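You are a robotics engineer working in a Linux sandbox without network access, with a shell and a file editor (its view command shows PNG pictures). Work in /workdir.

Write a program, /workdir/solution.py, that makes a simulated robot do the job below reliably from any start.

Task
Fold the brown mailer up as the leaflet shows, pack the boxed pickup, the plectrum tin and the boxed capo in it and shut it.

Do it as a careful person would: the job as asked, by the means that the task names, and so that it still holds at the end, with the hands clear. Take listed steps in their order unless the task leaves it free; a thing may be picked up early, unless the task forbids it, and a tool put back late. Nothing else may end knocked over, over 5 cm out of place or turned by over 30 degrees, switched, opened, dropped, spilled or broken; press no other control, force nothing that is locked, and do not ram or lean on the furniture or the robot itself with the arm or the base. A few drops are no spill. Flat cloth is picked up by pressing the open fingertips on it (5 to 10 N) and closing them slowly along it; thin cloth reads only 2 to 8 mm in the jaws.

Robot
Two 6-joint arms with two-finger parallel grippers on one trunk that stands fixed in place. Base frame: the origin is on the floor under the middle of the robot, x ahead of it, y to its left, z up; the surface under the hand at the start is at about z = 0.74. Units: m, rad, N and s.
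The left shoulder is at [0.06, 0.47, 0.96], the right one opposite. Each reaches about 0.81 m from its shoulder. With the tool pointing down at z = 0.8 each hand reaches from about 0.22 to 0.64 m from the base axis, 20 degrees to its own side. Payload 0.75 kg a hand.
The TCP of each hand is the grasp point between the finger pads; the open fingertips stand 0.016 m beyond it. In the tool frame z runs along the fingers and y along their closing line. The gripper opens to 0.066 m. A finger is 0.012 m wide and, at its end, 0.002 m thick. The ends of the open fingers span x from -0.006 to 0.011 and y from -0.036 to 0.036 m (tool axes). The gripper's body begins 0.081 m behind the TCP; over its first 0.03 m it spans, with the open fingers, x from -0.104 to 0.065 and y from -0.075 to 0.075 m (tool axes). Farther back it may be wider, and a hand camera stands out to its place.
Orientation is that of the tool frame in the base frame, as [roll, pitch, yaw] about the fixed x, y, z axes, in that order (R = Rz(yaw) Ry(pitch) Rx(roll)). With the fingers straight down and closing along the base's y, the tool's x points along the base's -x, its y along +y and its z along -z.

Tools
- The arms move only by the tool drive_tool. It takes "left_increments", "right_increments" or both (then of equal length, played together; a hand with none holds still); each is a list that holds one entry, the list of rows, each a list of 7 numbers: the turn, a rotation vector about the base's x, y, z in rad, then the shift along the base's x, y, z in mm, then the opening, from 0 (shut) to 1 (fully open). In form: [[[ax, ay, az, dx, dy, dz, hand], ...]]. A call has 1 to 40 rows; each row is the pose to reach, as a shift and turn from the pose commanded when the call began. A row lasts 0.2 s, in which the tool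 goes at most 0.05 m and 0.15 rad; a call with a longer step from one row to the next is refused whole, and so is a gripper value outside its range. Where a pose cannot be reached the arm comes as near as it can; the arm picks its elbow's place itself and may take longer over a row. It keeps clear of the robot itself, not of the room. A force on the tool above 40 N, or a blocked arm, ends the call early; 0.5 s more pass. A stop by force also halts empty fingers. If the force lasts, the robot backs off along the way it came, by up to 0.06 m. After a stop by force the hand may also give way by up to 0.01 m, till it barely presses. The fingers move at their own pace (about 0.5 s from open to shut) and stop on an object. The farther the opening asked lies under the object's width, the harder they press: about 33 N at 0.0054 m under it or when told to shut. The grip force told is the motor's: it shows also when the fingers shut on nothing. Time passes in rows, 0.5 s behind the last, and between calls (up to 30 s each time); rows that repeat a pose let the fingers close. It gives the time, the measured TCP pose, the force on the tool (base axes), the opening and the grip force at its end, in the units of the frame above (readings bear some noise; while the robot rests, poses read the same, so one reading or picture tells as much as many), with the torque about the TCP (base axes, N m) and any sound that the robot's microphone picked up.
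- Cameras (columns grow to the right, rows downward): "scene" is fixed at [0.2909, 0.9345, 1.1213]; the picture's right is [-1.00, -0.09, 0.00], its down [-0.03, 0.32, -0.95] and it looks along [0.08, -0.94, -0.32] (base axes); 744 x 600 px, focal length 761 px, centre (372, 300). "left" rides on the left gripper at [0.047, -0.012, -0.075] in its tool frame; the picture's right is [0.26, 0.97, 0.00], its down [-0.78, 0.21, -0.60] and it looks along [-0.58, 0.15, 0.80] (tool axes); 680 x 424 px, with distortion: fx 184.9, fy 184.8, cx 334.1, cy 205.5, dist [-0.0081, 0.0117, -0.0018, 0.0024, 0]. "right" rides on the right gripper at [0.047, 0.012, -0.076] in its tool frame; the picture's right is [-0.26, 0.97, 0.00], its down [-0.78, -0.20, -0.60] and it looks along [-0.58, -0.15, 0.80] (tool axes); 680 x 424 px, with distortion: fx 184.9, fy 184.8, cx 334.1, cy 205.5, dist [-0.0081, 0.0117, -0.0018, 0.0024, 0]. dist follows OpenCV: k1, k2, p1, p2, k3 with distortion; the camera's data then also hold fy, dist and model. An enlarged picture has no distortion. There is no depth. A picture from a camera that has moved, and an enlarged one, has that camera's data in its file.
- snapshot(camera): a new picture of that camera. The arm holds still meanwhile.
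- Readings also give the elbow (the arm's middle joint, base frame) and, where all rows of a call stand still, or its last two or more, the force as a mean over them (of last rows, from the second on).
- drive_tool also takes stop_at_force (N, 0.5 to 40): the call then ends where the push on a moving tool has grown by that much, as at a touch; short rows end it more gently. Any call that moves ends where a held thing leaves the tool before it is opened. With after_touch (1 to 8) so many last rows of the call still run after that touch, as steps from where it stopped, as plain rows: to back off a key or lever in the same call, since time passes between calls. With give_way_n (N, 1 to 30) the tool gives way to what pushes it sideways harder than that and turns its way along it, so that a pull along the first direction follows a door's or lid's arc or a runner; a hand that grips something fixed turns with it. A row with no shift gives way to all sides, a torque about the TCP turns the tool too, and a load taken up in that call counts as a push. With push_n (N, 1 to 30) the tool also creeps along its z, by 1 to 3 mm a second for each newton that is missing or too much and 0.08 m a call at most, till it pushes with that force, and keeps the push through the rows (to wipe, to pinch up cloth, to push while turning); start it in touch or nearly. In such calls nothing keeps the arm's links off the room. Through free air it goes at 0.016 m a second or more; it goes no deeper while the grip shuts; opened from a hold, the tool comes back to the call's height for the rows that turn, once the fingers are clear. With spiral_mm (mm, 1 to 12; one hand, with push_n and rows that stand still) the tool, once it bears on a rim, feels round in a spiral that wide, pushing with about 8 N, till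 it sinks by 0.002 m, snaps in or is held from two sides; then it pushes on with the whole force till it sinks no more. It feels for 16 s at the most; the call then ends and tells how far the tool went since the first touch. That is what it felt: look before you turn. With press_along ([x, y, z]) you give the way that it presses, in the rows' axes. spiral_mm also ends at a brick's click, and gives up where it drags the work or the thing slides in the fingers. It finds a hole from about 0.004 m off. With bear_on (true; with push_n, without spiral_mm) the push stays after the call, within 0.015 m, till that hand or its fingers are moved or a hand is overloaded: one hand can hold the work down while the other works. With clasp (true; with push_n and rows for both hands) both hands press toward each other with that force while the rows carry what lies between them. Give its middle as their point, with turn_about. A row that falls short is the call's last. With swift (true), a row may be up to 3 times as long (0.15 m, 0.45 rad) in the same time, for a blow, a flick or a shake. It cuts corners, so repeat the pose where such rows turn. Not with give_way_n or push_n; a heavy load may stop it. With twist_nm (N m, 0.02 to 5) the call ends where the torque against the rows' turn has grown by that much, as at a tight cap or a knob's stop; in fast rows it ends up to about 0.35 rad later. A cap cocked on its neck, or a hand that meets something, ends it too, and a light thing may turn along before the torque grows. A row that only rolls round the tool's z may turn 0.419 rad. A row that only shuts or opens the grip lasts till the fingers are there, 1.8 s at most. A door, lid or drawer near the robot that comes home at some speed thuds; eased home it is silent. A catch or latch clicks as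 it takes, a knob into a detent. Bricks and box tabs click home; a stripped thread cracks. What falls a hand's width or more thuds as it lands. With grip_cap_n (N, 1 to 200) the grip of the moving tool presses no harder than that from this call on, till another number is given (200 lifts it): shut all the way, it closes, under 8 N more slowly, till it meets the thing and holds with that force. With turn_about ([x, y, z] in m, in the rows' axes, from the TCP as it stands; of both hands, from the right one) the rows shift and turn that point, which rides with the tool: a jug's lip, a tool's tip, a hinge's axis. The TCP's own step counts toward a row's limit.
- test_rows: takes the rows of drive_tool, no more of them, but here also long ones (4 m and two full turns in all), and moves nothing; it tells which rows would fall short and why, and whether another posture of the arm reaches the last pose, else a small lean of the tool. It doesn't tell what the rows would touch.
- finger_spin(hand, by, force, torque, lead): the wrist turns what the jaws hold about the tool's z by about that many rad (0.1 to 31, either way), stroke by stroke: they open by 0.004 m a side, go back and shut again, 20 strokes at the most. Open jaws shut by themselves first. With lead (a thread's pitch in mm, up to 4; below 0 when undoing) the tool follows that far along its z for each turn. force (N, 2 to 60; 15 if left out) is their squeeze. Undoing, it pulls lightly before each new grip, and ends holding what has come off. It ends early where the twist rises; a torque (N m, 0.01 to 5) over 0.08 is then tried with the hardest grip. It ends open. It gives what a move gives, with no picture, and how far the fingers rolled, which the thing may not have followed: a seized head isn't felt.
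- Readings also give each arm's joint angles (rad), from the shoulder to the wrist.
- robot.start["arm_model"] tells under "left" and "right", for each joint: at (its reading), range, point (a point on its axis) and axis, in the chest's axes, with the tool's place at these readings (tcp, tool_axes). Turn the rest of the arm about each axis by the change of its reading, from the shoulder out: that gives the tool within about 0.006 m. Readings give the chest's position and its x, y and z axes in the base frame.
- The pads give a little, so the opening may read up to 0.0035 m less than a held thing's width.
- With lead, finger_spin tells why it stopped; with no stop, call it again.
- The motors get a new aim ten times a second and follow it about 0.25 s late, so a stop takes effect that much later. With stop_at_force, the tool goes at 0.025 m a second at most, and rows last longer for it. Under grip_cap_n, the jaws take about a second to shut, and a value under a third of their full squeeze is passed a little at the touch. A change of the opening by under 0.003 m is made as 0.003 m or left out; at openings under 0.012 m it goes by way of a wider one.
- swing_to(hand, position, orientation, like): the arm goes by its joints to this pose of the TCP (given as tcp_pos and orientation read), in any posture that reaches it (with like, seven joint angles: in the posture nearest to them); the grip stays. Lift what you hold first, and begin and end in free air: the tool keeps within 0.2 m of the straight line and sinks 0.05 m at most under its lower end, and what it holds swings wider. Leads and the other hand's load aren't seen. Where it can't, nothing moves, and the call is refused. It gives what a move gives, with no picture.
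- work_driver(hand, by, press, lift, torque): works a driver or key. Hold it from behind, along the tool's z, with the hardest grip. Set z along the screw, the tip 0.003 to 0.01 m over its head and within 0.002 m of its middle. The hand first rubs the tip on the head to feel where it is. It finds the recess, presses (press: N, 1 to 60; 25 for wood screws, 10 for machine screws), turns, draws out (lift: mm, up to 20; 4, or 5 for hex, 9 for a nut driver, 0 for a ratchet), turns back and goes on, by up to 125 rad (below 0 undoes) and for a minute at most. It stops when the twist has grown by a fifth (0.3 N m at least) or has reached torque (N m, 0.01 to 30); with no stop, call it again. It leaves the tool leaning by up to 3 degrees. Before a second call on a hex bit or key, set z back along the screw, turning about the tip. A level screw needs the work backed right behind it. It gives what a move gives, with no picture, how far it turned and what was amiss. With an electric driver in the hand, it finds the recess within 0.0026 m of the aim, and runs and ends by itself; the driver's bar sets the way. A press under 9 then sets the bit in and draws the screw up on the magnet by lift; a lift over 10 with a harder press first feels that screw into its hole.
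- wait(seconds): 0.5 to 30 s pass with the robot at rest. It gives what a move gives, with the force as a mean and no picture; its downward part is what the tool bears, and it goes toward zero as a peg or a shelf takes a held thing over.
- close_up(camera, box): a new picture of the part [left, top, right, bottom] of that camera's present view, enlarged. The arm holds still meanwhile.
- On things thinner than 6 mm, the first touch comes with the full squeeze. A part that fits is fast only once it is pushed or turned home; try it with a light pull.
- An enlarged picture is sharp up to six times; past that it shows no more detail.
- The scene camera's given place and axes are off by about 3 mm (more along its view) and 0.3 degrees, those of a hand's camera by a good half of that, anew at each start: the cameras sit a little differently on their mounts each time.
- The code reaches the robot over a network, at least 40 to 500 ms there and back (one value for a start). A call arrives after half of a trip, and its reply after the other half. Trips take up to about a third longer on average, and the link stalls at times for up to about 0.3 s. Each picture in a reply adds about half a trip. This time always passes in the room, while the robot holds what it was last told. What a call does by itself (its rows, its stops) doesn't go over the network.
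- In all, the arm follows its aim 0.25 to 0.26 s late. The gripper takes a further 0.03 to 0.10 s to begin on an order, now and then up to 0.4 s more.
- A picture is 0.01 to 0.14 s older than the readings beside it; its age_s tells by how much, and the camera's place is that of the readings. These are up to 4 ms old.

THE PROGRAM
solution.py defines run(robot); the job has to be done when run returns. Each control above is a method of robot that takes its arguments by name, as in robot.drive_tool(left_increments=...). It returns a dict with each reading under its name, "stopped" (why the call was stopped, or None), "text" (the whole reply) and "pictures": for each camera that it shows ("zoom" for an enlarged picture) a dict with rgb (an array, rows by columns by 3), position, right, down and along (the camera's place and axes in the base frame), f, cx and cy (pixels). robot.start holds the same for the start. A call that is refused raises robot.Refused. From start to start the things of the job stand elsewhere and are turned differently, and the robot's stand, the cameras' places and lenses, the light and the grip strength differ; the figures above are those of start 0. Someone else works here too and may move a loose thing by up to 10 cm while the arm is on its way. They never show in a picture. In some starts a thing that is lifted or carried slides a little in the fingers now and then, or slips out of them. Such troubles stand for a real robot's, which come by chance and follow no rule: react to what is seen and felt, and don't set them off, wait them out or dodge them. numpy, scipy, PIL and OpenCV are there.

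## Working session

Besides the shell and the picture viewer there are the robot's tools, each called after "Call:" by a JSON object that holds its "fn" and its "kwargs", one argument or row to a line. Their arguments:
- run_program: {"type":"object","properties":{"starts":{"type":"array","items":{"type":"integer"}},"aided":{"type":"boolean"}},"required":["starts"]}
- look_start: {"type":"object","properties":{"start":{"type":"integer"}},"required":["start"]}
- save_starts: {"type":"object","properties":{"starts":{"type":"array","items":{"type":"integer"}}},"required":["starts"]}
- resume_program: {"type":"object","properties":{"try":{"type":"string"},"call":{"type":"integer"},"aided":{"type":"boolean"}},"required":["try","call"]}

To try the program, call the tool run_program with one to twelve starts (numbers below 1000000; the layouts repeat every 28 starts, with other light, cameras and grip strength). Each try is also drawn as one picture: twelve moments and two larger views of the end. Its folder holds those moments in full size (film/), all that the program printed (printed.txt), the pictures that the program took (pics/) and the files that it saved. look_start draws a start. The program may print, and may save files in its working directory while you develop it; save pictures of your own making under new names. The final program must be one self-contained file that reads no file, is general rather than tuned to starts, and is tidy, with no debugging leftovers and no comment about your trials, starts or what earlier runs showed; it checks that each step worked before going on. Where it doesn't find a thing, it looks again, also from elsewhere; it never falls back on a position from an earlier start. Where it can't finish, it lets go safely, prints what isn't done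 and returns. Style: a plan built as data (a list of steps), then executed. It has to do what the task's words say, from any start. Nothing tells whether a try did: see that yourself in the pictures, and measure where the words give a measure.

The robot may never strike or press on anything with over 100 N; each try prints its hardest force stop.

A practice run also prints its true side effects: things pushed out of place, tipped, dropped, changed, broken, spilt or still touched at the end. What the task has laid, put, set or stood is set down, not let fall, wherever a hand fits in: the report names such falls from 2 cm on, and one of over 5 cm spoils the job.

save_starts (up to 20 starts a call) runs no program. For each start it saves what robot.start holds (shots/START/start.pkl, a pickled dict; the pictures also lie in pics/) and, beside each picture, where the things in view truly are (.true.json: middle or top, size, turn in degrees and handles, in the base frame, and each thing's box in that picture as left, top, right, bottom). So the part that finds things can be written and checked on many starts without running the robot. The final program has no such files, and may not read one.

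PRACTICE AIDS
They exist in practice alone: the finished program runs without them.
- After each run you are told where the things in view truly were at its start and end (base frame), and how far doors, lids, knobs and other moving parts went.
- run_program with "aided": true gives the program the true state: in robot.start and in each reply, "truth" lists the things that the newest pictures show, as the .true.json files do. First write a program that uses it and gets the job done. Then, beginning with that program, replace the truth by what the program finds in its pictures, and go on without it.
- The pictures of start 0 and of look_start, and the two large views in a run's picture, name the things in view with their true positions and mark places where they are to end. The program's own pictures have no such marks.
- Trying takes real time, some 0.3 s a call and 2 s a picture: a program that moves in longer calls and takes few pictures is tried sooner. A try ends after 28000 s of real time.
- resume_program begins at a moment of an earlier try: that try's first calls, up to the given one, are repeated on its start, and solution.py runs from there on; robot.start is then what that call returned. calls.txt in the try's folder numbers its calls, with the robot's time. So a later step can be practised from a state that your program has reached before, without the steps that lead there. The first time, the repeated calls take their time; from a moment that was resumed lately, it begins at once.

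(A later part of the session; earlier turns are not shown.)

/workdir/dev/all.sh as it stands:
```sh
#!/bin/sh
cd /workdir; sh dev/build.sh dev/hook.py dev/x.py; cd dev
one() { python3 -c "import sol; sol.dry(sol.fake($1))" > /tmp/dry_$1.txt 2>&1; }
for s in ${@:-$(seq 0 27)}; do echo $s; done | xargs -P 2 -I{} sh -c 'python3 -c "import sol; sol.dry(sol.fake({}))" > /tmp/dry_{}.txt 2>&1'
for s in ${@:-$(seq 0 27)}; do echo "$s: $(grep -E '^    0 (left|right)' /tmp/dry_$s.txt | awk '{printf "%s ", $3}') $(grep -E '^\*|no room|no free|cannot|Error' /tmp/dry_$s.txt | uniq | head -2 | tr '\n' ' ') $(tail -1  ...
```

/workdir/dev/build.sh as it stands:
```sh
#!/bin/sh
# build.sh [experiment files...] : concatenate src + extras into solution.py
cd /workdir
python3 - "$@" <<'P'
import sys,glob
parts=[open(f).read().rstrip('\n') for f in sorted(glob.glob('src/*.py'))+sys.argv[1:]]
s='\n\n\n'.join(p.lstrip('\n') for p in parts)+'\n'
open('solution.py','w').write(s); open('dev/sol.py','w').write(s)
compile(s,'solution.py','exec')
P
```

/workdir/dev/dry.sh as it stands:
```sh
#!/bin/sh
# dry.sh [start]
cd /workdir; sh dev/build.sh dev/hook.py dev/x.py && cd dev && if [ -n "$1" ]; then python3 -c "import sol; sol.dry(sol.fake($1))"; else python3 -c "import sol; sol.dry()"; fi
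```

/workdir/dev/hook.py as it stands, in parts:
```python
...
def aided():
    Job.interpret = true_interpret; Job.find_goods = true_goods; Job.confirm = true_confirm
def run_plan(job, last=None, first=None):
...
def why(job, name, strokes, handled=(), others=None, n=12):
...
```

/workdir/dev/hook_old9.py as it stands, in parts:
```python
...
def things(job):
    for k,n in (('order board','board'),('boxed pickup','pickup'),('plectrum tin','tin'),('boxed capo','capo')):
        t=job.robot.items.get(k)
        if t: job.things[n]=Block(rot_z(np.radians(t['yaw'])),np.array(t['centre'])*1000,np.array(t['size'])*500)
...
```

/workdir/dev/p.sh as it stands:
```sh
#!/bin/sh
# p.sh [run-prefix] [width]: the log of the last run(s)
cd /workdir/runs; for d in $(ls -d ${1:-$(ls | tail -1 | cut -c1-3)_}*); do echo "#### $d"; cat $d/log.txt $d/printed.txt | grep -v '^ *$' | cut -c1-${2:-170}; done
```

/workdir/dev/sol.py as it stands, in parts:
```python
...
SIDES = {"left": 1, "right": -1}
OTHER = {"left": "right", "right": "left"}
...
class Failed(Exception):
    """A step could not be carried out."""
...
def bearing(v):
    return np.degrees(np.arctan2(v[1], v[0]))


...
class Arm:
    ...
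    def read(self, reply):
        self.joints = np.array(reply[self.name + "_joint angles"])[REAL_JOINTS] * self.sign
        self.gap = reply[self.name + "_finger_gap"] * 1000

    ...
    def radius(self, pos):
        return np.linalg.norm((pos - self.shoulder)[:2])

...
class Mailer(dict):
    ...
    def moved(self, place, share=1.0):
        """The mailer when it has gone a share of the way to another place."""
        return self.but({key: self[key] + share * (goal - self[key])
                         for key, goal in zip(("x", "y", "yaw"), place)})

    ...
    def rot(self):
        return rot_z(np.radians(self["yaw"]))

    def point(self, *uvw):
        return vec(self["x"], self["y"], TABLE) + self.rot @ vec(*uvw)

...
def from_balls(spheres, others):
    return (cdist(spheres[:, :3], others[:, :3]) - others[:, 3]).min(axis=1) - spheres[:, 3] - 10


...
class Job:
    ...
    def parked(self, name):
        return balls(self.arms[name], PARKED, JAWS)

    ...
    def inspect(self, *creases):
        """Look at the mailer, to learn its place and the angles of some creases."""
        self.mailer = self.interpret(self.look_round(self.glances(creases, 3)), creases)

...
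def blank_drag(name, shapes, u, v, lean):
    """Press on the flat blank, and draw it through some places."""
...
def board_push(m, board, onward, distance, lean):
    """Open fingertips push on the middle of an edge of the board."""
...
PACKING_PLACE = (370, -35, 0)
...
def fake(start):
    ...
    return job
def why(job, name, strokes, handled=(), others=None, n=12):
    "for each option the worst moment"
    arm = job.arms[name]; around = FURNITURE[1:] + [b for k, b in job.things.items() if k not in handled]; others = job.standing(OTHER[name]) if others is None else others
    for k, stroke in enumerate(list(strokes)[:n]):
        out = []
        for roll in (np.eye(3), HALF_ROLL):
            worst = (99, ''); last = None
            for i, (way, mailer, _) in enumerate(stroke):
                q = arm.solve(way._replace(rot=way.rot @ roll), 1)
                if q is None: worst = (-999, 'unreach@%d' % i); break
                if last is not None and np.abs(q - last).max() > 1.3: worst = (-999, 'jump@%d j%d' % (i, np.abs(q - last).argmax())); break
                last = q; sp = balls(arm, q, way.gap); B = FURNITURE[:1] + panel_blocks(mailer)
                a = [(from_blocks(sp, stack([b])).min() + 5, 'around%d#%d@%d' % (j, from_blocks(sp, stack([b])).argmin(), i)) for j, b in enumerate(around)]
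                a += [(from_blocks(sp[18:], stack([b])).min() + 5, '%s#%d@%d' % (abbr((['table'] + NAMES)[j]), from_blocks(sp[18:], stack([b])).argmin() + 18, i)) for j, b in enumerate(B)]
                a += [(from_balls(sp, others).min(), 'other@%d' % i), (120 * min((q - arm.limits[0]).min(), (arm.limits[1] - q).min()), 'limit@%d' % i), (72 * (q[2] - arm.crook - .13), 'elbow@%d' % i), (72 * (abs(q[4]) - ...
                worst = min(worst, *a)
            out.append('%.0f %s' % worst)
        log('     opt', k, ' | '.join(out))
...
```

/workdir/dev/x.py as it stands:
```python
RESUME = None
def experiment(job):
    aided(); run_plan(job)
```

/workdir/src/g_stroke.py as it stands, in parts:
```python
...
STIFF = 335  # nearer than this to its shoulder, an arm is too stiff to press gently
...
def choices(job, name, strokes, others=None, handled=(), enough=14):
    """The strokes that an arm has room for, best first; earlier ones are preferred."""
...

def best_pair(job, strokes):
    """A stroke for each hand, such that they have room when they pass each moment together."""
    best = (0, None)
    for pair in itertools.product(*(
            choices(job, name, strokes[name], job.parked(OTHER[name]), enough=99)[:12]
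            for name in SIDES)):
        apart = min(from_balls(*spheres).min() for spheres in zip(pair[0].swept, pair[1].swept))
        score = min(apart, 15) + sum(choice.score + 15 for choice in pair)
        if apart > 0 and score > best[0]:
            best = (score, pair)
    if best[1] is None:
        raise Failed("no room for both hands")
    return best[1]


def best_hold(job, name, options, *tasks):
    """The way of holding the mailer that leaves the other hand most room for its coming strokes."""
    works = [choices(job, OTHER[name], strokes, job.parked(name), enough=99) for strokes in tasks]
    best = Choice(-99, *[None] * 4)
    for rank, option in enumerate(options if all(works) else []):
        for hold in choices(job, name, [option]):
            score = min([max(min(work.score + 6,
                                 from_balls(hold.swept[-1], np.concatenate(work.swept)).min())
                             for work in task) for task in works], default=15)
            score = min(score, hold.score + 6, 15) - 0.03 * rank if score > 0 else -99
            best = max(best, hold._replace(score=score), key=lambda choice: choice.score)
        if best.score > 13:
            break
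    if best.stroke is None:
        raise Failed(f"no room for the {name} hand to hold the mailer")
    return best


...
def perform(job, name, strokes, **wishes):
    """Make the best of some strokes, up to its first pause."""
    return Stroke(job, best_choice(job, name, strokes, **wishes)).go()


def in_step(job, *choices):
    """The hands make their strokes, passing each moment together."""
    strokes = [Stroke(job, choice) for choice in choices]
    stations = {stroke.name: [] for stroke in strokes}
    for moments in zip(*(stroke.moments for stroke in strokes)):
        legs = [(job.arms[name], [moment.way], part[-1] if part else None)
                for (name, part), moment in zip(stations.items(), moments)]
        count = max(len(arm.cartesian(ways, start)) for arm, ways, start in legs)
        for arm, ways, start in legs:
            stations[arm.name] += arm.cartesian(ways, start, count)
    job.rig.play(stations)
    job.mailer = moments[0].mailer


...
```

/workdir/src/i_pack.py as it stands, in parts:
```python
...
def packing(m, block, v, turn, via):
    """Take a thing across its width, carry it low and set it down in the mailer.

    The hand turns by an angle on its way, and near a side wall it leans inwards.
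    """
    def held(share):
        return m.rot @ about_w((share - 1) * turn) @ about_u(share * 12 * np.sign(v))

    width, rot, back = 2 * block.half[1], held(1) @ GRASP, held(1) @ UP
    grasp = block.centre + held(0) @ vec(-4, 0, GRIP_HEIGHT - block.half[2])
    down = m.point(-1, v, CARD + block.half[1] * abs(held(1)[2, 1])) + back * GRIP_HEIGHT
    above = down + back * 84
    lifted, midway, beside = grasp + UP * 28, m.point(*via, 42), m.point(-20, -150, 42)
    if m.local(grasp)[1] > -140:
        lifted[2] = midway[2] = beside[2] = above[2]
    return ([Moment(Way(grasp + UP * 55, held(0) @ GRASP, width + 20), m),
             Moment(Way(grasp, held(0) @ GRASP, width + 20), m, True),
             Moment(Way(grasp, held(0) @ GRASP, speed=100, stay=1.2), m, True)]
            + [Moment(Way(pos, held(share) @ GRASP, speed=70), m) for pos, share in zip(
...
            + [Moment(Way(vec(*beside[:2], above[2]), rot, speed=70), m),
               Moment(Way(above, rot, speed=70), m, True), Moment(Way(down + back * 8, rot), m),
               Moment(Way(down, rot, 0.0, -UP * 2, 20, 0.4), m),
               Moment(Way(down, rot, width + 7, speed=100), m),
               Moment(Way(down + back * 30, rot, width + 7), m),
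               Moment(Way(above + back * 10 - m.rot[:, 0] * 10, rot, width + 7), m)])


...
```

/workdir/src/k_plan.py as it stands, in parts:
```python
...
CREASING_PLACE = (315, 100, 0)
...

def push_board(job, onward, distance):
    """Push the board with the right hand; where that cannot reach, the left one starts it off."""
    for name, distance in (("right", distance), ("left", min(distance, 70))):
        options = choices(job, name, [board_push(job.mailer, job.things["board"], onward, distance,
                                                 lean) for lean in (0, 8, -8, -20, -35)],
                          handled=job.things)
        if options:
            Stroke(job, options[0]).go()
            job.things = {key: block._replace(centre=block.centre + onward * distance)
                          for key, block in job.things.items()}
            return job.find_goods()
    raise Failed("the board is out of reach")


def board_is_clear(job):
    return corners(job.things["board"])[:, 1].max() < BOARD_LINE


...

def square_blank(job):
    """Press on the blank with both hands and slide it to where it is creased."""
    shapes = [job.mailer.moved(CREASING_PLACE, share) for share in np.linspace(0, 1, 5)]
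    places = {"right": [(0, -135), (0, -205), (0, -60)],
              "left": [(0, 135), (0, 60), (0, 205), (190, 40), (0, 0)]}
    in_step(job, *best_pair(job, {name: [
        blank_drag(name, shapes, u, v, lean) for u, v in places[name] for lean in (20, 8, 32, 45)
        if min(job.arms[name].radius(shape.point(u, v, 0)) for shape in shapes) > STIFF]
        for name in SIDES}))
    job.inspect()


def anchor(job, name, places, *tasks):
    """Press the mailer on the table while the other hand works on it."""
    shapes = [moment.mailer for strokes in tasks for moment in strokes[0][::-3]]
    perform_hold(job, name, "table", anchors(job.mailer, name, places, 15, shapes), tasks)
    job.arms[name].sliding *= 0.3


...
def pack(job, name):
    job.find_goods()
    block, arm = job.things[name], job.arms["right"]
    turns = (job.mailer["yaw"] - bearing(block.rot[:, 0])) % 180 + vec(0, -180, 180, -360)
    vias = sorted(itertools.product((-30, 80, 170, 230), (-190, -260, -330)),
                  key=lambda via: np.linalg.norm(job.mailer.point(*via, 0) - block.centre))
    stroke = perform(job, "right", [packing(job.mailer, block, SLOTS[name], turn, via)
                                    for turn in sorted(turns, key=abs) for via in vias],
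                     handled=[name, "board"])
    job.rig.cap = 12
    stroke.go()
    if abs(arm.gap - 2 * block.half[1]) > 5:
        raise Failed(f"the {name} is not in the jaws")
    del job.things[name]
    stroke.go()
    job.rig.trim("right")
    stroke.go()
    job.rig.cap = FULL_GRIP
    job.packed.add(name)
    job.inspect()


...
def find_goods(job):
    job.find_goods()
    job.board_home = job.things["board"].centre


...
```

```bash
cd /workdir; python3 - <<'E'
s=open('src/k_plan.py').read()
a=s.index('def push_board'); b=s.index('def board_is_clear')
s=s[:a]+'''def push_board(job, onward, distance):
    perform(job, "right", [board_push(job.mailer, job.things["board"], onward, distance, lean)
                           for lean in (0, 7, -8, -20, -35, 14, 20)], handled=job.things)
    job.things = {name: block._replace(centre=block.centre + onward * distance)
                  for name, block in job.things.items()}
    job.find_goods()


'''+s[b:]
a=s.index('def square_blank'); b=s.index('def anchor(')
s=s[:a]+'''def square_blank(job):
    """Press on the blank with both hands, and slide it as far as they can to where it is creased."""
    places = {"right": [(0, -135), (0, -205), (0, -60), (190, -115)],
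              "left": [(0, 135), (0, 60), (0, 205), (190, 40), (0, 0)]}
    for reach in (1, 0.6, 0.3):
        shapes = [job.mailer.moved(CREASING_PLACE, share) for share in np.linspace(0, reach, 5)]
        strokes = {name: [blank_drag(name, shapes, u, v, lean) for u, v in places[name]
                          for lean in (20, 8, 32, 45)
                          if all(job.arms[name].radius(shape.point(u, v, 0)) > STIFF for shape in shapes)]
                   for name in SIDES}
        for pair in pairs(job, strokes):
            in_step(job, pair)
            return job.inspect()
    raise Failed("the blank is out of reach")


'''+s[b:]
s=s.replace("in_step(job, *best_pair(","in_step(job, best_pair(")
open('src/k_plan.py','w').write(s)
s=open('src/g_stroke.py').read()
a=s.index('def best_pair'); b=s.index('def best_hold')
s=s[:a]+'''def pairs(job, strokes):
    """Strokes for both hands that leave them room when they pass each moment together, best first."""
    found = []
    for pair in itertools.product(*(
            choices(job, name, strokes[name], job.parked(OTHER[name]), enough=99)[:12]
            for name in SIDES)):
        apart = min(from_balls(*spheres).min() for spheres in zip(pair[0].swept, pair[1].swept))
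        if apart > 0:
            found.append((min(apart, 15) + sum(choice.score for choice in pair), pair))
    return [pair for _, pair in sorted(found, key=lambda entry: -entry[0])]


def best_pair(job, strokes):
    for pair in pairs(job, strokes):
        return pair
    raise Failed("no room for both hands")


'''+s[b:]
s=s.replace("def in_step(job, *choices):","def in_step(job, pair):").replace("for choice in choices]\n    stations","for choice in pair]\n    stations")
open('src/g_stroke.py','w').write(s)
E
sh dev/all.sh 8 15 20 3 24; for s in 8 15 20 3 24; do grep -B4 'lay the blank' /tmp/dry_$s.txt; done
```

```text
8: 13 15 4 15 14 15 9 15 15 10 12 7 14 15 14 14 14 9 15 3 13 12 14 6 8 15 15 4 10 15 14 15 14 15   cpu 17 s, robot 1882 s
15: 15 15 11 15 14 15 15 15 15 10 12 7 14 15 14 14 14 13 15 7 13 12 11 3  pack the capo: no room for the right hand * pack the capo x4 FAILED  cpu 16 s, robot 1587 s
20: 15 13 7 14 8 15 14 15 15 15 15 10 12 6 14 15 14 14 14 15 15 9 13 12 8 4 -0 15 15 4 10 15 14 15 14 15  * lay the blank square x2   cpu 16 s, robot 1897 s
3: 15 15 0 15 14 15 15 15 15 10 12 7 14 15 14 14 14 14 15 8 13 12 2 3 8 15 15 4 10 15 14 15 14 15   cpu 17 s, robot 1878 s
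24: 14 12 15 14 15 15 15 15 10 12 7 14 15 14 14 14 15 15 12 13 12 15 7 7 15 15 4 10 15 14 15 14   cpu 16 s, robot 1797 s
    0 right 13 at [  77. -330.    4.] lean 20 az -120 close 150 q345 [ 0.2  0.9 -0.5]
== push the board aside t=16
    0 left 15 at [190.  40.   2.] lean 8 az 144 close 54 q345 [-0.   0.8  0.3]
    0 right 4 at [   0. -205.    3.] lean 20 az -132 close 138 q345 [-0.   0.9  0.1]
== lay the blank square t=86
    0 right 15 at [ 189. -249.    4.] lean 0 az 0 close -130 q345 [ 0.   1.1 -1. ]
== push the board aside t=15
    0 left 15 at [190.  40.   3.] lean 20 az 171 close 81 q345 [-0.   0.5  0.1]
    0 right 11 at [ 190. -115.    4.] lean 32 az -104 close 166 q345 [-0.1  0.5  0.2]
== lay the blank square t=83
    0 left 13 at [190.  40.   2.] lean 8 az 142 close 52 q345 [-0.   0.8  0.1]
    0 right 7 at [   0. -205.    4.] lean 32 az -149 close 121 q345 [ 0.   0.7 -0. ]
    0 left 14 at [ 0. 60.  2.] lean 8 az 121 close 31 q345 [-0.   0.5  0.2]
    0 right 8 at [  -0. -205.    2.] lean 8 az -142 close 128 q345 [ 0.   1.2 -0. ]
== lay the blank square t=132
* lay the blank square x2 
    0 right 15 at [-138. -355.    4.] lean 0 az 0 close 127 q345 [ 0.   1.1 -0.4]
== push the board aside t=13
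    0 left 15 at [190.  40.   2.] lean 8 az 120 close 30 q345 [-0.1  0.6  0.3]
    0 right 0 at [  -0. -205.    3.] lean 20 az -159 close 111 q345 [-0.  1.  0.]
== lay the blank square t=83
== find the goods t=0
== push the board aside t=0
    0 left 14 at [190.  40.   3.] lean 20 az 157 close 67 q345 [ 0.   0.6 -0. ]
    0 right 12 at [  0. -60.   2.] lean 8 az -99 close 171 q345 [-0.   1.1  0.1]
== lay the blank square t=55
```

```bash
cd /workdir; grep -A12 'pack the tin' /tmp/dry_15.txt | head -16; grep -B2 'pack the pickup' /tmp/dry_15.txt
```

```text
== pack the tin t=1446
     opt 0 -999 unreach@0 | -10 RW#24@11
     opt 1 -999 unreach@0 | -8 lid#24@16
     opt 2 -999 unreach@0 | -8 lid#24@16
     opt 3 -999 unreach@0 | -20 RW#21@6
     opt 4 -999 unreach@0 | -8 lid#24@16
     opt 5 -999 unreach@0 | -8 lid#24@16
     opt 6 -999 unreach@0 | -8 lid#24@16
     opt 7 -999 unreach@0 | -8 lid#24@16
     opt 8 -999 unreach@0 | -18 RW#21@5
     opt 9 -999 unreach@0 | -8 lid#24@16
     opt 10 -999 unreach@0 | -8 lid#24@16
     opt 11 -999 unreach@0 | -8 lid#24@16
== roll the left side wall over t=1313
    0 right 11 at [ 132. -338.   13.] lean 16 az 27 close 117 q345 [-0.1  1.4 -0.2]
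== pack the pickup t=1379
```

```bash
cd /workdir; python3 - <<'E'
s=open('src/i_pack.py').read()
s=s.replace('''                [*np.linspace(lifted, midway, 7), *np.linspace(midway, beside, 4)[1:]],
                [*np.linspace(0, 0.85, 7), 0.9, 0.95, 1])]''','''                [lifted, *[midway] * 8, *np.linspace(midway, beside, 4)[1:]],
                [0, *np.linspace(0, 0.85, 8), 0.9, 0.95, 1])]''')
s=s.replace("The hand turns by an angle on its way, and near a side wall it leans inwards.","The hand turns by an angle at a place on its way, and near a side wall it leans inwards.")
open('src/i_pack.py','w').write(s)
s=open('src/k_plan.py').read()
s=s.replace("itertools.product((-30, 80, 170, 230), (-190, -260, -330))","itertools.product((-60, 10, 80, 150, 210), (-200, -260, -320))")
open('src/k_plan.py','w').write(s)
E
sh dev/all.sh | awk '{s=$1; for(i=NF-22;i<=NF;i++) if(i>1) s=s" "$i; print s}'
```

```text
0: 10 15 4 13 12 3 6 7 15 15 4 10 15 14 15 14 15 cpu 17 s, robot 1837 s
1: 14 9 15 3 13 12 4 6 6 15 15 4 10 15 14 15 14 cpu 17 s, robot 1834 s
2: 14 14 15 8 13 12 -0 2 9 15 15 4 10 15 14 15 14 cpu 17 s, robot 1808 s
3: 14 15 8 13 12 -0 1 7 15 15 4 10 15 14 15 14 15 cpu 16 s, robot 1880 s
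4: 14 15 15 12 13 12 4 2 15 15 15 4 10 15 14 15 14 cpu 16 s, robot 1808 s
5: 14 15 15 9 13 12 8 -8 10 15 15 4 10 15 14 15 14 cpu 16 s, robot 1843 s
6: 14 15 8 13 12 8 -8 5 15 15 4 10 15 14 15 14 15 cpu 16 s, robot 1847 s
7: 9 15 3 13 12 15 -3 14 15 15 4 10 15 14 15 14 15 cpu 16 s, robot 1877 s
8: 9 15 3 13 12 14 6 6 15 15 4 10 15 14 15 14 15 cpu 16 s, robot 1883 s
9: 13 15 7 13 12 6 6 14 15 15 4 10 15 14 15 14 14 cpu 16 s, robot 1857 s
10: 15 15 12 13 12 6 -12 1 15 15 4 10 15 14 15 14 15 cpu 16 s, robot 1866 s
11: 14 15 8 13 12 -11 0 10 15 15 4 10 15 14 15 14 15 cpu 16 s, robot 1882 s
12: 13 15 7 13 12 13 -3 15 15 15 4 10 15 14 15 14 15 cpu 16 s, robot 1853 s
13: 14 9 15 3 13 12 14 6 6 15 15 4 10 15 14 15 14 cpu 17 s, robot 1849 s
14: 14 15 8 13 12 15 6 4 15 15 4 10 15 14 15 14 14 cpu 16 s, robot 1867 s
15: 10 2 pack the capo: no room for the right hand * pack the capo x4 FAILED cpu 15 s, robot 1586 s
16: 14 13 15 7 13 12 13 -8 4 15 15 4 10 15 14 15 14 cpu 16 s, robot 1850 s
17: 14 9 15 3 13 12 4 5 6 15 15 4 10 15 14 15 14 cpu 16 s, robot 1833 s
18: 15 15 9 13 12 -0 -0 10 15 15 4 10 15 14 15 14 15 cpu 15 s, robot 1872 s
19: 14 15 8 13 12 8 -8 9 15 15 4 10 15 14 15 14 15 cpu 16 s, robot 1851 s
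20: 3 -3 15 15 4 10 15 14 15 14 15 * lay the blank square x2 cpu 16 s, robot 1903 s
21: 11 15 5 13 12 10 6 10 15 15 4 10 15 14 15 14 15 cpu 16 s, robot 1832 s
22: 15 15 14 13 12 0 2 8 15 15 4 10 15 14 15 14 15 cpu 15 s, robot 1860 s
23: 12 15 6 13 12 15 7 4 15 15 4 10 15 14 15 14 15 cpu 16 s, robot 1824 s
24: 14 15 15 12 13 12 15 5 4 15 15 4 10 15 14 15 14 cpu 16 s, robot 1799 s
25: 14 13 15 7 13 12 6 6 15 15 15 4 10 15 14 15 14 cpu 15 s, robot 1840 s
26: 14 15 15 14 13 12 10 1 10 15 15 4 10 15 14 15 14 cpu 15 s, robot 1805 s
27: 9 15 3 13 12 -0 3 3 15 15 4 10 15 14 15 14 15 cpu 16 s, robot 1855 s
```

```bash
cd /workdir; sed -i 's/def why(job, name, strokes, handled=(), others=None, n=12)/def why(job, name, strokes, handled=(), others=None, n=60)/; s/        log(.     opt., k, . | ..join(out))/        if DRY or k < 6: log("     opt", k, " | ".join(out))/' dev/hook.py; sh dev/dry.sh 15 | grep -A64 'pack the tin' | awk 'NR%5==2 || NR<2' | cut -c1-80; cd dev; python3 -c "
from sol import *
j=fake(15); b=j.things['board']; print([(k,b.centre.round(),bearing(b.rot[:,0]).round()) for k,b in j.things.items()])"
```

```text
== pack the tin t=1445
     opt 0 -999 unreach@0 | -8 lid#24@18
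     opt 5 -999 unreach@0 | -8 lid#24@18
     opt 10 -999 unreach@0 | -8 lid#24@18
     opt 15 -24 RW#25@8 | -999 unreach@0
     opt 20 -20 RW#24@9 | -999 unreach@0
     opt 25 -999 unreach@4 | -999 unreach@0
     opt 30 -999 unreach@11 | -999 unreach@0
     opt 35 -999 jump@12 j5 | -999 unreach@0
     opt 40 -999 unreach@4 | -999 unreach@0
     opt 45 -999 unreach@0 | -999 jump@9 j5
     opt 50 -999 unreach@0 | -999 jump@9 j5
     opt 55 -999 unreach@0 | -999 unreach@7
pack the capo: no room for the right hand
[('pickup', array([ 443., -250.,  758.]), np.float64(-153.0)), ('tin', array([ 409., -175.,  756.]), np.float64(-162.0)), ('capo', array([ 377., -104.,  756.]), np.float64(-151.0)), ('board', array([ 411., -179.,  744.]), np.float64(-156.0))]
```

```bash
cd /workdir; sh dev/dry.sh 15 | grep -A64 'pack the tin' | sed -n 17,31p | cut -c1-60
```

```text
     opt 15 -24 RW#25@8 | -999 unreach@0
     opt 16 -20 lid#24@6 | -999 unreach@0
     opt 17 -16 RW#21@1 | -999 unreach@0
     opt 18 -20 RW#24@6 | -999 unreach@0
     opt 19 -20 RW#24@9 | -999 unreach@0
     opt 20 -20 RW#24@9 | -999 unreach@0
     opt 21 -16 RW#21@1 | -999 unreach@0
     opt 22 -16 RW#21@1 | -999 unreach@0
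     opt 23 -16 RW#21@1 | -999 unreach@0
     opt 24 -16 RW#21@1 | -999 unreach@0
     opt 25 -999 unreach@4 | -999 unreach@0
     opt 26 -16 RW#21@1 | -999 unreach@0
     opt 27 -999 unreach@4 | -999 unreach@0
     opt 28 -16 RW#21@1 | -999 unreach@0
     opt 29 -16 RW#21@1 | -999 unreach@0
```

```bash
cd /workdir; for p in "370, -10" "360, 5" "345, 10"; do sed -i "s/^PACKING_PLACE = .*/PACKING_PLACE = ($p, 0)/" src/k_plan.py; echo $p; sh dev/all.sh 15 10 | awk '{s=$1; for(i=NF-22;i<=NF;i++) if(i>1) s=s" "$i; print s}'; grep -B2 'left side wall over' /tmp/dry_10.txt | head -2; done
```

```text
370, -10
15: 10 5 pack the capo: no room for the right hand * pack the capo x4 FAILED cpu 15 s, robot 1575 s
10: 15 15 12 13 12 10 -4 10 15 15 4 10 15 14 15 14 15 cpu 15 s, robot 1854 s
    0 right 13 at [-10. -95.  42.] lean 25 az 180 close -90 q345 [ 2.7 -1.   1.3]
    0 left 12 at [ -5. 226.  18.] lean 44 az 95 close 85 q345 [-1.4  0.7  1.1]
360, 5
15: 10 7 pack the capo: no room for the right hand * pack the capo x4 FAILED cpu 14 s, robot 1578 s
10: 15 15 12 13 12 10 3 10 15 15 4 10 15 14 15 14 15 cpu 15 s, robot 1847 s
    0 right 13 at [-10. -95.  42.] lean 25 az 180 close -90 q345 [-0.5  1.  -1.8]
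    0 left 12 at [ -5. 226.  18.] lean 44 az 95 close 85 q345 [-1.4  0.8  1.1]
345, 10
15: 13 15 7 14 13 8 7 -1 15 15 4 10 15 14 15 14 15 cpu 15 s, robot 1822 s
10: 15 15 12 14 13 8 5 7 15 15 4 10 15 14 15 14 15 cpu 17 s, robot 1827 s
    0 right 14 at [  0. -95.  42.] lean 35 az 180 close 90 q345 [-0.7  1.   1.5]
    0 left 13 at [ -5. 226.  18.] lean 44 az 95 close 85 q345 [-1.4  0.8  1.2]
```

```bash
cd /workdir
cat > dev/x.py <<'E'
RESUME = None
CONFIRM = True
def experiment(job):
    aided(); run_plan(job)
E
sh dev/build.sh dev/hook.py dev/x.py
```

```text
(no output)
```

Call:
{"fn": "run_program", "kwargs": {
  "starts": [0,10,19],
  "aided": true
}}

```text
start 0: the program ran to its end; ended at 549 s after 181 calls; force stops 0; side effects: wj order board was pushed out of place; picture: runs/073_start0/film.png
truly, at the start (base frame, m): brown mailer middle [0.319, 0.145, 0.741], turned -97.0 degrees; boxed pickup middle [0.397, -0.166, 0.758], turned -70.0 degrees; brown mailer inside top [0.323, 0.144, 0.743], turned -97.0 degrees; plectrum tin middle [0.319, -0.19, 0.756], turned -79.0 degrees; boxed capo middle [0.244, -0.212, 0.756], turned -68.0 degrees; brown mailer right outer wall middle [0.302, 0.012, 0.741], turned to 0.0 degrees (shut 90.0, open 0.0); brown mailer right front ear middle [0.208, 0.035, 0.741], turned to -0.0 degrees (shut 90.0, open 0.0); brown mailer right wall top middle [0.297, -0.027, 0.741], turned to 0.0 degrees (shut 90.0, open 0.0); brown mailer front wall middle [0.223, 0.157, 0.741], turned to 0.0 degrees (shut 90.0, open 0.0); order board middle [0.322, -0.189, 0.744], turned -73.0 degrees; brown mailer right back ear middle [0.398, 0.011, 0.741], turned to 0.0 degrees (shut 90.0, open 0.0); brown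 mailer right inner wall middle [0.292, -0.065, 0.741], turned to 0.0 degrees (shut 90.0, open 0.0); brown mailer back wall middle [0.415, 0.133, 0.741], turned to -0.0 degrees (shut 90.0, open 0.0); brown mailer left front ear middle [0.239, 0.278, 0.741], turned to -0.0 degrees (shut 90.0, open 0.0); brown mailer left outer wall middle [0.335, 0.278, 0.741], turned to 0.0 degrees (shut 90.0, open 0.0); brown mailer right lid wing middle [0.496, 0.008, 0.741], turned to 0.0 degrees (shut 90.0, open 0.0)
truly, at the end (base frame, m): brown mailer middle [0.485, 0.012, 0.741], turned -112.0 degrees; boxed pickup middle [0.411, -0.302, 0.758], turned -87.0 degrees; brown mailer inside top [0.489, 0.011, 0.743], turned -112.0 degrees; plectrum tin middle [0.329, -0.302, 0.756], turned -96.0 degrees; boxed capo middle [0.251, -0.302, 0.756], turned -85.0 degrees
truly, parts that move: brown mailer right outer wall turns from 90 (shut) to 0 (open) degrees: 0 at the start, 0 to 1.5 on the way, 0.4 at the end; brown mailer right front ear turns from 90 (shut) to 0 (open) degrees: -0 at the start, -0 to 1.4 on the way, 1.2 at the end; brown mailer right wall top turns from 90 (shut) to 0 (open) degrees: 0 at the start, 0 to 0.8 on the way, 0.7 at the end; brown mailer front wall turns from 90 (shut) to 0 (open) degrees: 0 at the start, 0 to 0.9 on the way, 0.8 at the end; brown mailer right back ear turns from 90 (shut) to 0 (open) degrees: 0 at the start, -70.7 to 0 on the way, -38.6 at the end; brown mailer right inner wall turns from 90 (shut) to 0 (open) degrees: 0 at the start, 0 to 0 on the way, 0 at the end; brown mailer back wall turns from 90 (shut) to 0 (open) degrees: -0 at the start, -0 to 159.9 on the way, 99.4 at the end; brown mailer left front ear turns from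 90 (shut) to 0 (open) degrees: -0 at the start, -0 to 0.2 on the way, 0.2 at the end
* lay the blank square x2 
turn the left back ear in: no room for the right hand to hold the mailer
turn the left back ear in: no room for the right hand to hold the mailer
turn the left back ear in: no room for the right hand to hold the mailer
turn the left back ear in: no room for the right hand to hold the mailer
* turn the left back ear in x4 FAILED

start 10: the program ran to its end; ended at 46 s after 21 calls; force stops 0; side effects: none; picture: runs/073_start10/film.png
truly, at the start (base frame, m): brown mailer middle [0.348, 0.236, 0.741], turned -86.0 degrees; boxed pickup middle [0.349, -0.113, 0.758], turned 63.0 degrees; brown mailer inside top [0.352, 0.236, 0.743], turned -86.0 degrees; plectrum tin middle [0.42, -0.154, 0.756], turned 54.0 degrees; boxed capo middle [0.487, -0.193, 0.756], turned 65.0 degrees; brown mailer front wall middle [0.251, 0.23, 0.741], turned to 0.0 degrees (shut 90.0, open 0.0); brown mailer back wall middle [0.445, 0.242, 0.741], turned to -0.0 degrees (shut 90.0, open 0.0); brown mailer right inner wall middle [0.361, 0.025, 0.741], turned to 0.0 degrees (shut 90.0, open 0.0); brown mailer left outer wall middle [0.34, 0.369, 0.741], turned to 0.0 degrees (shut 90.0, open 0.0); brown mailer right outer wall middle [0.356, 0.102, 0.741], turned to 0.0 degrees (shut 90.0, open 0.0); brown mailer left front ear middle [0.245, 0.352, 0.741], turned to -0.0 degrees (shut 90.0, open 0.0); order board middle [0.416, -0.152, 0.744], turned 60.0 degrees; brown mailer left back ear middle [0.436, 0.364, 0.741], turned to 0.0 degrees (shut 90.0, open 0.0); brown mailer right front ear middle [0.26, 0.107, 0.741], turned to -0.0 degrees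 (shut 90.0, open 0.0); brown mailer right wall top middle [0.359, 0.063, 0.741], turned to 0.0 degrees (shut 90.0, open 0.0); brown mailer right back ear middle [0.451, 0.119, 0.741], turned to 0.0 degrees (shut 90.0, open 0.0)
truly, at the end (base frame, m): brown mailer middle [0.348, 0.236, 0.741], turned -86.0 degrees; boxed pickup middle [0.349, -0.113, 0.758], turned 63.0 degrees; brown mailer inside top [0.352, 0.236, 0.743], turned -86.0 degrees; plectrum tin middle [0.42, -0.154, 0.756], turned 54.0 degrees; boxed capo middle [0.487, -0.193, 0.756], turned 65.0 degrees; brown mailer front wall middle [0.251, 0.23, 0.741], turned to 0.0 degrees (shut 90.0, open 0.0); brown mailer left front ear middle [0.245, 0.352, 0.741], turned to -0.0 degrees (shut 90.0, open 0.0); brown mailer left outer wall middle [0.34, 0.369, 0.741], turned to 0.0 degrees (shut 90.0, open 0.0); brown mailer right front ear middle [0.26, 0.107, 0.741], turned to -0.0 degrees (shut 90.0, open 0.0); brown mailer back wall middle [0.445, 0.242, 0.741], turned to -0.0 degrees (shut 90.0, open 0.0); brown mailer right outer wall middle [0.356, 0.102, 0.741], turned to 0.0 degrees (shut 90.0, open 0.0); brown mailer left wall top middle [0.337, 0.408, 0.741], turned to 0.0 degrees (shut 90.0, open 0.0); brown mailer left back ear middle [0.436, 0.364, 0.741], turned to 0.0 degrees (shut 90.0, open 0.0); brown mailer right wall top middle [0.359, 0.063, 0.741], turned to 0.0 degrees (shut 90.0, open 0.0); brown mailer right back ear middle [0.451, 0.119, 0.741], turned to 0.0 degrees (shut 90.0, open 0.0); brown mailer left inner wall middle [0.335, 0.446, 0.741], turned to 0.0 degrees (shut 90.0, open 0.0)
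truly, parts that move: brown mailer front wall turns from 90 (shut) to 0 (open) degrees: 0 at the start, 0 to 0 on the way, 0 at the end; brown mailer back wall turns from 90 (shut) to 0 (open) degrees: -0 at the start, -0 to -0 on the way, -0 at the end; brown mailer right inner wall turns from 90 (shut) to 0 (open) degrees: 0 at the start, 0 to 0 on the way, 0 at the end; brown mailer left outer wall turns from 90 (shut) to 0 (open) degrees: 0 at the start, 0 to 0 on the way, 0 at the end; brown mailer right outer wall turns from 90 (shut) to 0 (open) degrees: 0 at the start, 0 to 0 on the way, 0 at the end; brown mailer left front ear turns from 90 (shut) to 0 (open) degrees: -0 at the start, -0 to -0 on the way, -0 at the end; brown mailer left back ear turns from 90 (shut) to 0 (open) degrees: 0 at the start, 0 to 0 on the way, 0 at the end; brown mailer right front ear turns from 90 (shut) to 0 (open) degrees: -0 at the start, -0 to -0 on the way, -0 at the end
find the mailer: the left arm did not get where it was sent
    recover(job)
    ~~~~~~~^^^^^
  File "solution.py", line 1772, in recover
    let_go(job, name)
    ~~~~~~^^^^^^^^^^^
  File "solution.py", line 1128, in let_go
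    job.rig.follow(name, way, opened, opened._replace(pos=way.pos - way.rot[:, 2] * 45), rest=0)
    ~~~~~~~~~~~~~~^^^^^^^^^^^^^^^^^^^^^^^^^^^^^^^^^^^^^^^^^^^^^^^^^^^^^^^^^^^^^^^^^^^^^^^^^^^^^^
  File "solution.py", line 299, in follow
    self.play({name: self.arms[name].cartesian(ways)}, rest)
                     ~~~~~~~~~~~~~~~~~~~~~~~~~^^^^^^
  File "solution.py", line 210, in cartesian
    raise Failed(f"the {self.name} hand cannot reach {between.pos.round()}")
<run_path>.Failed: the left hand cannot reach [289. 241. 867.]

start 19: the program ran to its end; ended at 1505 s after 413 calls; force stops 2, the hardest at 44 N; side effects: wj order board was pushed out of place; picture: runs/073_start19/film.png
truly, at the start (base frame, m): brown mailer middle [0.404, 0.171, 0.741], turned -62.0 degrees; boxed pickup middle [0.506, -0.213, 0.758], turned -98.0 degrees; brown mailer inside top [0.408, 0.173, 0.743], turned -62.0 degrees; plectrum tin middle [0.426, -0.198, 0.756], turned -107.0 degrees; boxed capo middle [0.349, -0.184, 0.756], turned -96.0 degrees; order board middle [0.43, -0.199, 0.744], turned -101.0 degrees; brown mailer front wall middle [0.319, 0.126, 0.741], turned to 0.0 degrees (shut 90.0, open 0.0); brown mailer right front ear middle [0.377, 0.018, 0.741], turned to -0.0 degrees (shut 90.0, open 0.0); brown mailer right inner wall middle [0.503, -0.016, 0.741], turned to 0.0 degrees (shut 90.0, open 0.0); brown mailer left front ear middle [0.263, 0.234, 0.741], turned to -0.0 degrees (shut 90.0, open 0.0); brown mailer right wall top middle [0.485, 0.018, 0.741], turned to 0.0 degrees (shut 90.0, open 0.0); brown mailer right outer wall middle [0.467, 0.052, 0.741], turned to 0.0 degrees (shut 90.0, open 0.0); brown mailer left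 outer wall middle [0.342, 0.289, 0.741], turned to 0.0 degrees (shut 90.0, open 0.0); brown mailer left wall top middle [0.324, 0.324, 0.741], turned to 0.0 degrees (shut 90.0, open 0.0); brown mailer back wall middle [0.49, 0.216, 0.741], turned to -0.0 degrees (shut 90.0, open 0.0); brown mailer right back ear middle [0.546, 0.107, 0.741], turned to 0.0 degrees (shut 90.0, open 0.0)
truly, at the end (base frame, m): brown mailer middle [0.469, 0.106, 0.742], turned -96.0 degrees; boxed pickup middle [0.495, -0.269, 0.758], turned -98.0 degrees; brown mailer inside top [0.473, 0.105, 0.743], turned -96.0 degrees; plectrum tin middle [0.414, -0.253, 0.756], turned -107.0 degrees; boxed capo middle [0.338, -0.238, 0.756], turned -96.0 degrees
truly, parts that move: brown mailer front wall turns from 90 (shut) to 0 (open) degrees: 0 at the start, 0 to 90.7 on the way, 52.4 at the end; brown mailer right front ear turns from 90 (shut) to 0 (open) degrees: -0 at the start, -0 to 150.3 on the way, 90 at the end; brown mailer right inner wall turns from 90 (shut) to 0 (open) degrees: 0 at the start, 0 to 90.4 on the way, 51.9 at the end; brown mailer left front ear turns from 90 (shut) to 0 (open) degrees: -0 at the start, -0 to 139.2 on the way, 60.6 at the end; brown mailer right wall top turns from 90 (shut) to 0 (open) degrees: 0 at the start, -0.1 to 86 on the way, 48.3 at the end; brown mailer right outer wall turns from 90 (shut) to 0 (open) degrees: 0 at the start, -0.1 to 90.3 on the way, 39.8 at the end; brown mailer left outer wall turns from 90 (shut) to 0 (open) degrees: 0 at the start, 0 to 0.8 on the way, -0 at the end; brown mailer left wall top turns from 90 (shut) to 0 (open) degrees: 0 at the start, 0 to 1.1 on the way, 0.7 at the end
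* lay the blank square x3 
roll the right side wall over: stopped in row 4 (right hand): the held thing left the tool; the commanded pose is now the measured one
roll the right side wall over: stopped in row 21 (right hand): the force on the tool passed its limit at 44 N (the readings are from after the stop); the commanded pose is now the measured one
roll the right side wall over: stopped in row 22 (right hand): the force on the tool passed its limit at 43 N (the readings are from after the stop); the commanded pose is now the measured one
roll the right side wall over: no room for the left hand to hold the mailer
* roll the right side wall over x4 FAILED
```

```bash
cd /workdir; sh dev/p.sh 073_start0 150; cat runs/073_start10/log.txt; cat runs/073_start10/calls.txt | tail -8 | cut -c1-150
```

```text
#### 073_start0
== CP 39 find the mailer t=95
  goods 44 {'pickup': ([394.0, -167.0], -70), 'tin': ([316.0, -191.0], -79), 'capo': ([241.0, -213.0], -68), 'board': ([319.0, -190.0], -73)}
== CP 44 find the goods t=111
    44 right 15 at [  17. -266.    4.] lean 0 az 0 close -155 q345 [ 0.   0.9 -0.9]
  goods 53 {'pickup': ([417.0, -241.0], -70), 'tin': ([339.0, -265.0], -79), 'capo': ([264.0, -288.0], -68), 'board': ([342.0, -264.0], -73)}
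== CP 53 push the board aside t=137
    53 left 14 at [190.  40.   3.] lean 20 az 152 close 62 q345 [-0.   0.6  0.1]
    56 right 15 at [   0. -135.    2.] lean 8 az -111 close 159 q345 [0.  0.9 0. ]
  look 69 x=316 y=118 yaw=-5 unseen [] moved [ 1.1 17.6 -4.5] fit [-0.5  0.3  0.5] z 1
    69 left 13 at [  0. 135.   2.] lean 8 az 143 close 53 q345 [-0.   0.5  0.1]
    71 right 15 at [  -0. -135.    2.] lean 8 az -115 close 155 q345 [0.  0.8 0. ]
  look 83 x=316 y=103 yaw=-2 unseen [] moved [ 1.1  2.6 -1.5] fit [-0.1  1.3  0.2] z 1
== CP 83 lay the blank square t=223
    83 right 15 at [40.  0.  5.] lean 30 az -141 close -51 q345 [-0.4  0.7 -2.4]
    87 left 14 at [ 82. 128.   4.] lean 12 az 31 close 90 q345 [-0.2  1.  -0.3]
  look 99 LBE=20 x=315 y=101 yaw=-3 unseen [] moved [-0.9 -3.3 -1.2] fit [-0.1  1.8 -0.1] z 0
    99 left 15 at [106. 109.  20.] lean 50 az 57 close 90 q345 [-0.8  1.4  0.5]
  look 113 back=79 LBE=20 x=313 y=101 yaw=-3 unseen [] moved [-1.9 -1.8  0.1] fit [0.7 2.  0.4] z 1
    113 right 15 at [  91. -118.  147.] lean 70 az -86 close -0 q345 [1.7 1.  1. ]
    121 left 15 at [-3. 15. 27.] lean 15 az 90 close -0 q345 [-0.3  0.8  1. ]
  look 142 back=99 LBE=-38 RBE=-40 x=482 y=11 yaw=-23 unseen [] moved [ 82.1 -89.4 -22.5] fit [-2.  -0.6  0. ] z 0
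== CP 142 fold the back wall up t=434
  look 152 front=1 back=99 lid=3 tuck=25 LFE=0 LBE=-38 LW=0 LO=0 LT=1 LI=-0 RFE=1 RBE=-39 RW=1 RO=0 RT=1 RI=0 x=482 y=11 yaw=-23 unseen ['LBE', 'LI'] 
  look 161 front=1 back=99 lid=3 tuck=25 LFE=0 LBE=-38 LW=0 LO=0 LT=1 LI=-0 RFE=1 RBE=-39 RW=1 RO=0 RT=1 RI=0 x=482 y=11 yaw=-23 unseen ['LBE', 'LO', 
  look 171 front=1 back=99 lid=3 tuck=25 LFE=0 LBE=-38 LW=0 LO=0 LT=1 LI=-0 RFE=1 RBE=-39 RW=1 RO=0 RT=1 RI=0 x=482 y=11 yaw=-23 unseen ['LI'] moved [
  look 181 front=1 back=99 lid=3 tuck=25 LFE=0 LBE=-38 LW=0 LO=0 LT=1 LI=-0 RFE=1 RBE=-39 RW=1 RO=0 RT=1 RI=0 x=482 y=11 yaw=-23 unseen ['LBE', 'LT', 
== CP 181 FAILED turn the left back ear in t=549
* lay the blank square x2 
turn the left back ear in: no room for the right hand to hold the mailer
turn the left back ear in: no room for the right hand to hold the mailer
turn the left back ear in: no room for the right hand to hold the mailer
turn the left back ear in: no room for the right hand to hold the mailer
* turn the left back ear in x4 FAILED
14 28.1 s snapshot
15 37.1 s drive_tool
16 38.1 s drive_tool
17 38.1 s snapshot
18 40.9 s drive_tool
19 41.0 s snapshot
20 44.8 s drive_tool
21 45.6 s swing_tocat: runs/073_start10/log.txt: No such file or directory
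```

```bash
cd /workdir; sh dev/p.sh 073_start19 150 | sed -n '3,200p' | grep -v 'lean' | cut -c1-150
```

```text
  goods 44 {'pickup': ([510.0, -212.0], -98), 'tin': ([430.0, -197.0], -107), 'capo': ([353.0, -183.0], -96), 'board': ([434.0, -198.0], -101)}
== CP 44 find the goods t=123
  goods 53 {'pickup': ([499.0, -268.0], -98), 'tin': ([418.0, -252.0], -107), 'capo': ([342.0, -237.0], -96), 'board': ([422.0, -253.0], -101)}
== CP 53 push the board aside t=148
  look 69 x=350 y=106 yaw=14 unseen [] moved [35.4  6.1 13.5] fit [-0.9  0.   0.6] z 1
  look 83 x=334 y=100 yaw=9 unseen [] moved [19.4  0.1  8.5] fit [-1.3  0.9 -0.2] z 1
  look 97 x=326 y=99 yaw=5 unseen [] moved [11.4 -0.9  4.5] fit [-1.6  1.9  0.4] z 1
== CP 97 lay the blank square t=279
  look 113 LBE=19 x=325 y=97 yaw=4 unseen [] moved [ 0.6 -3.9 -1.4] fit [-0.1  1.2  0.7] z 0
  look 126 back=78 LBE=21 x=319 y=94 yaw=4 unseen [] moved [-5.9 -4.2 -0.7] fit [-2.8  1.   0. ] z 1
  look 160 back=88 LBE=-40 RBE=-40 x=390 y=106 yaw=-1 unseen [] moved [-9.6  6.1 -1.5] fit [-0.7  1.1  0.3] z 1
== CP 160 fold the back wall up t=526
  look 185 LBE=82 RBE=-39 x=388 y=106 yaw=-0 unseen [] moved [-1.3 -1.1  0.7] fit [-0.2  0.7 -0.1] z 0
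== CP 185 turn the left back ear in t=635
  look 206 LBE=82 RBE=82 x=389 y=105 yaw=-0 unseen [] moved [ 1.2 -1.7  0.1] fit [-1.9  1.2 -0.1] z 0
== CP 206 turn the right back ear in t=730
  look 221 LFE=1 x=387 y=103 yaw=1 unseen [] moved [-0.1 -3.2  1.1] fit [-1.5  2.1 -0. ] z 0
  look 233 LFE=33 x=386 y=103 yaw=1 unseen [] moved [ 0.5 -2.1  0. ] fit [-0.7  0.6  0.2] z 0
  look 246 front=62 LFE=33 x=392 y=104 yaw=-1 unseen [] moved [ 6.7  0.4 -2.2] fit [-2.9 -0.   0.5] z 1
  look 260 front=87 LFE=33 RFE=1 x=395 y=104 yaw=-0 unseen [] moved [5.9 0.  0.5] fit [-0.8  1.8 -0.1] z 0
  look 275 LFE=83 x=395 y=104 yaw=-0 unseen [] moved [ 0.8 -1.8  0.1] fit [-1.  1.  0.] z 0
== CP 275 fold the front wall up and its left ear in t=981
  look 289 front=89 LFE=68 RFE=1 x=397 y=104 yaw=-0 unseen [] moved [ 3. -1. -0.] fit [-2.2  0.6  0.7] z 1
  look 304 RFE=90 x=398 y=104 yaw=1 unseen [] moved [ 3.2 -0.6  0.3] fit [-2.   0.5 -0. ] z 1
== CP 304 fold the front wall up and its right ear in t=1100
  STOP 316 stopped in row 4 (right hand): the held thing left the tool; the commanded pose is now the measured one
  look 330 front=52 back=84 lid=2 tuck=-0 LFE=67 LBE=82 LW=0 LO=0 LT=1 LI=1 RFE=89 RBE=82 RW=-1 RO=49 RT=48 RI=52 x=420 y=103 yaw=-3 unseen [] moved [
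  look 342 front=89 LFE=40 RFE=89 x=421 y=104 yaw=-2 unseen [] moved [ 1.9 -0.2  0.7] fit [-2.1 -0.4 -0. ] z 0
  STOP 352 stopped in row 21 (right hand): the force on the tool passed its limit at 44 N (the readings are from after the stop); the commanded pose i
  look 367 front=52 back=86 lid=2 tuck=-0 LFE=60 LBE=82 LW=0 LO=0 LT=1 LI=1 RFE=89 RBE=82 RW=-1 RO=41 RT=48 RI=52 x=449 y=104 yaw=-5 unseen [] moved [
  look 379 front=89 LFE=60 RFE=89 x=447 y=102 yaw=-4 unseen [] moved [ 0.4 -2.   0.9] fit [-1.6  1.2 -0.1] z 0
  STOP 389 stopped in row 22 (right hand): the force on the tool passed its limit at 43 N (the readings are from after the stop); the commanded pose i
  look 403 front=52 back=87 lid=2 tuck=-0 LFE=61 LBE=82 LW=0 LO=-0 LT=1 LI=1 RFE=90 RBE=82 RW=-1 RO=40 RT=48 RI=52 x=473 y=107 yaw=-6 unseen [] moved 
  look 413 front=52 back=87 lid=2 tuck=-0 LFE=61 LBE=82 LW=0 LO=-0 LT=1 LI=1 RFE=90 RBE=82 RW=-1 RO=40 RT=48 RI=52 x=473 y=107 yaw=-6 unseen [] moved 
== CP 413 FAILED roll the right side wall over t=1504
* lay the blank square x3 
roll the right side wall over: stopped in row 4 (right hand): the held thing left the tool; the commanded pose is now the measured one
roll the right side wall over: stopped in row 21 (right hand): the force on the tool passed its limit at 44 N (the readings are from after the stop); 
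roll the right side wall over: stopped in row 22 (right hand): the force on the tool passed its limit at 43 N (the readings are from after the stop); 
roll the right side wall over: no room for the left hand to hold the mailer
* roll the right side wall over x4 FAILED
```

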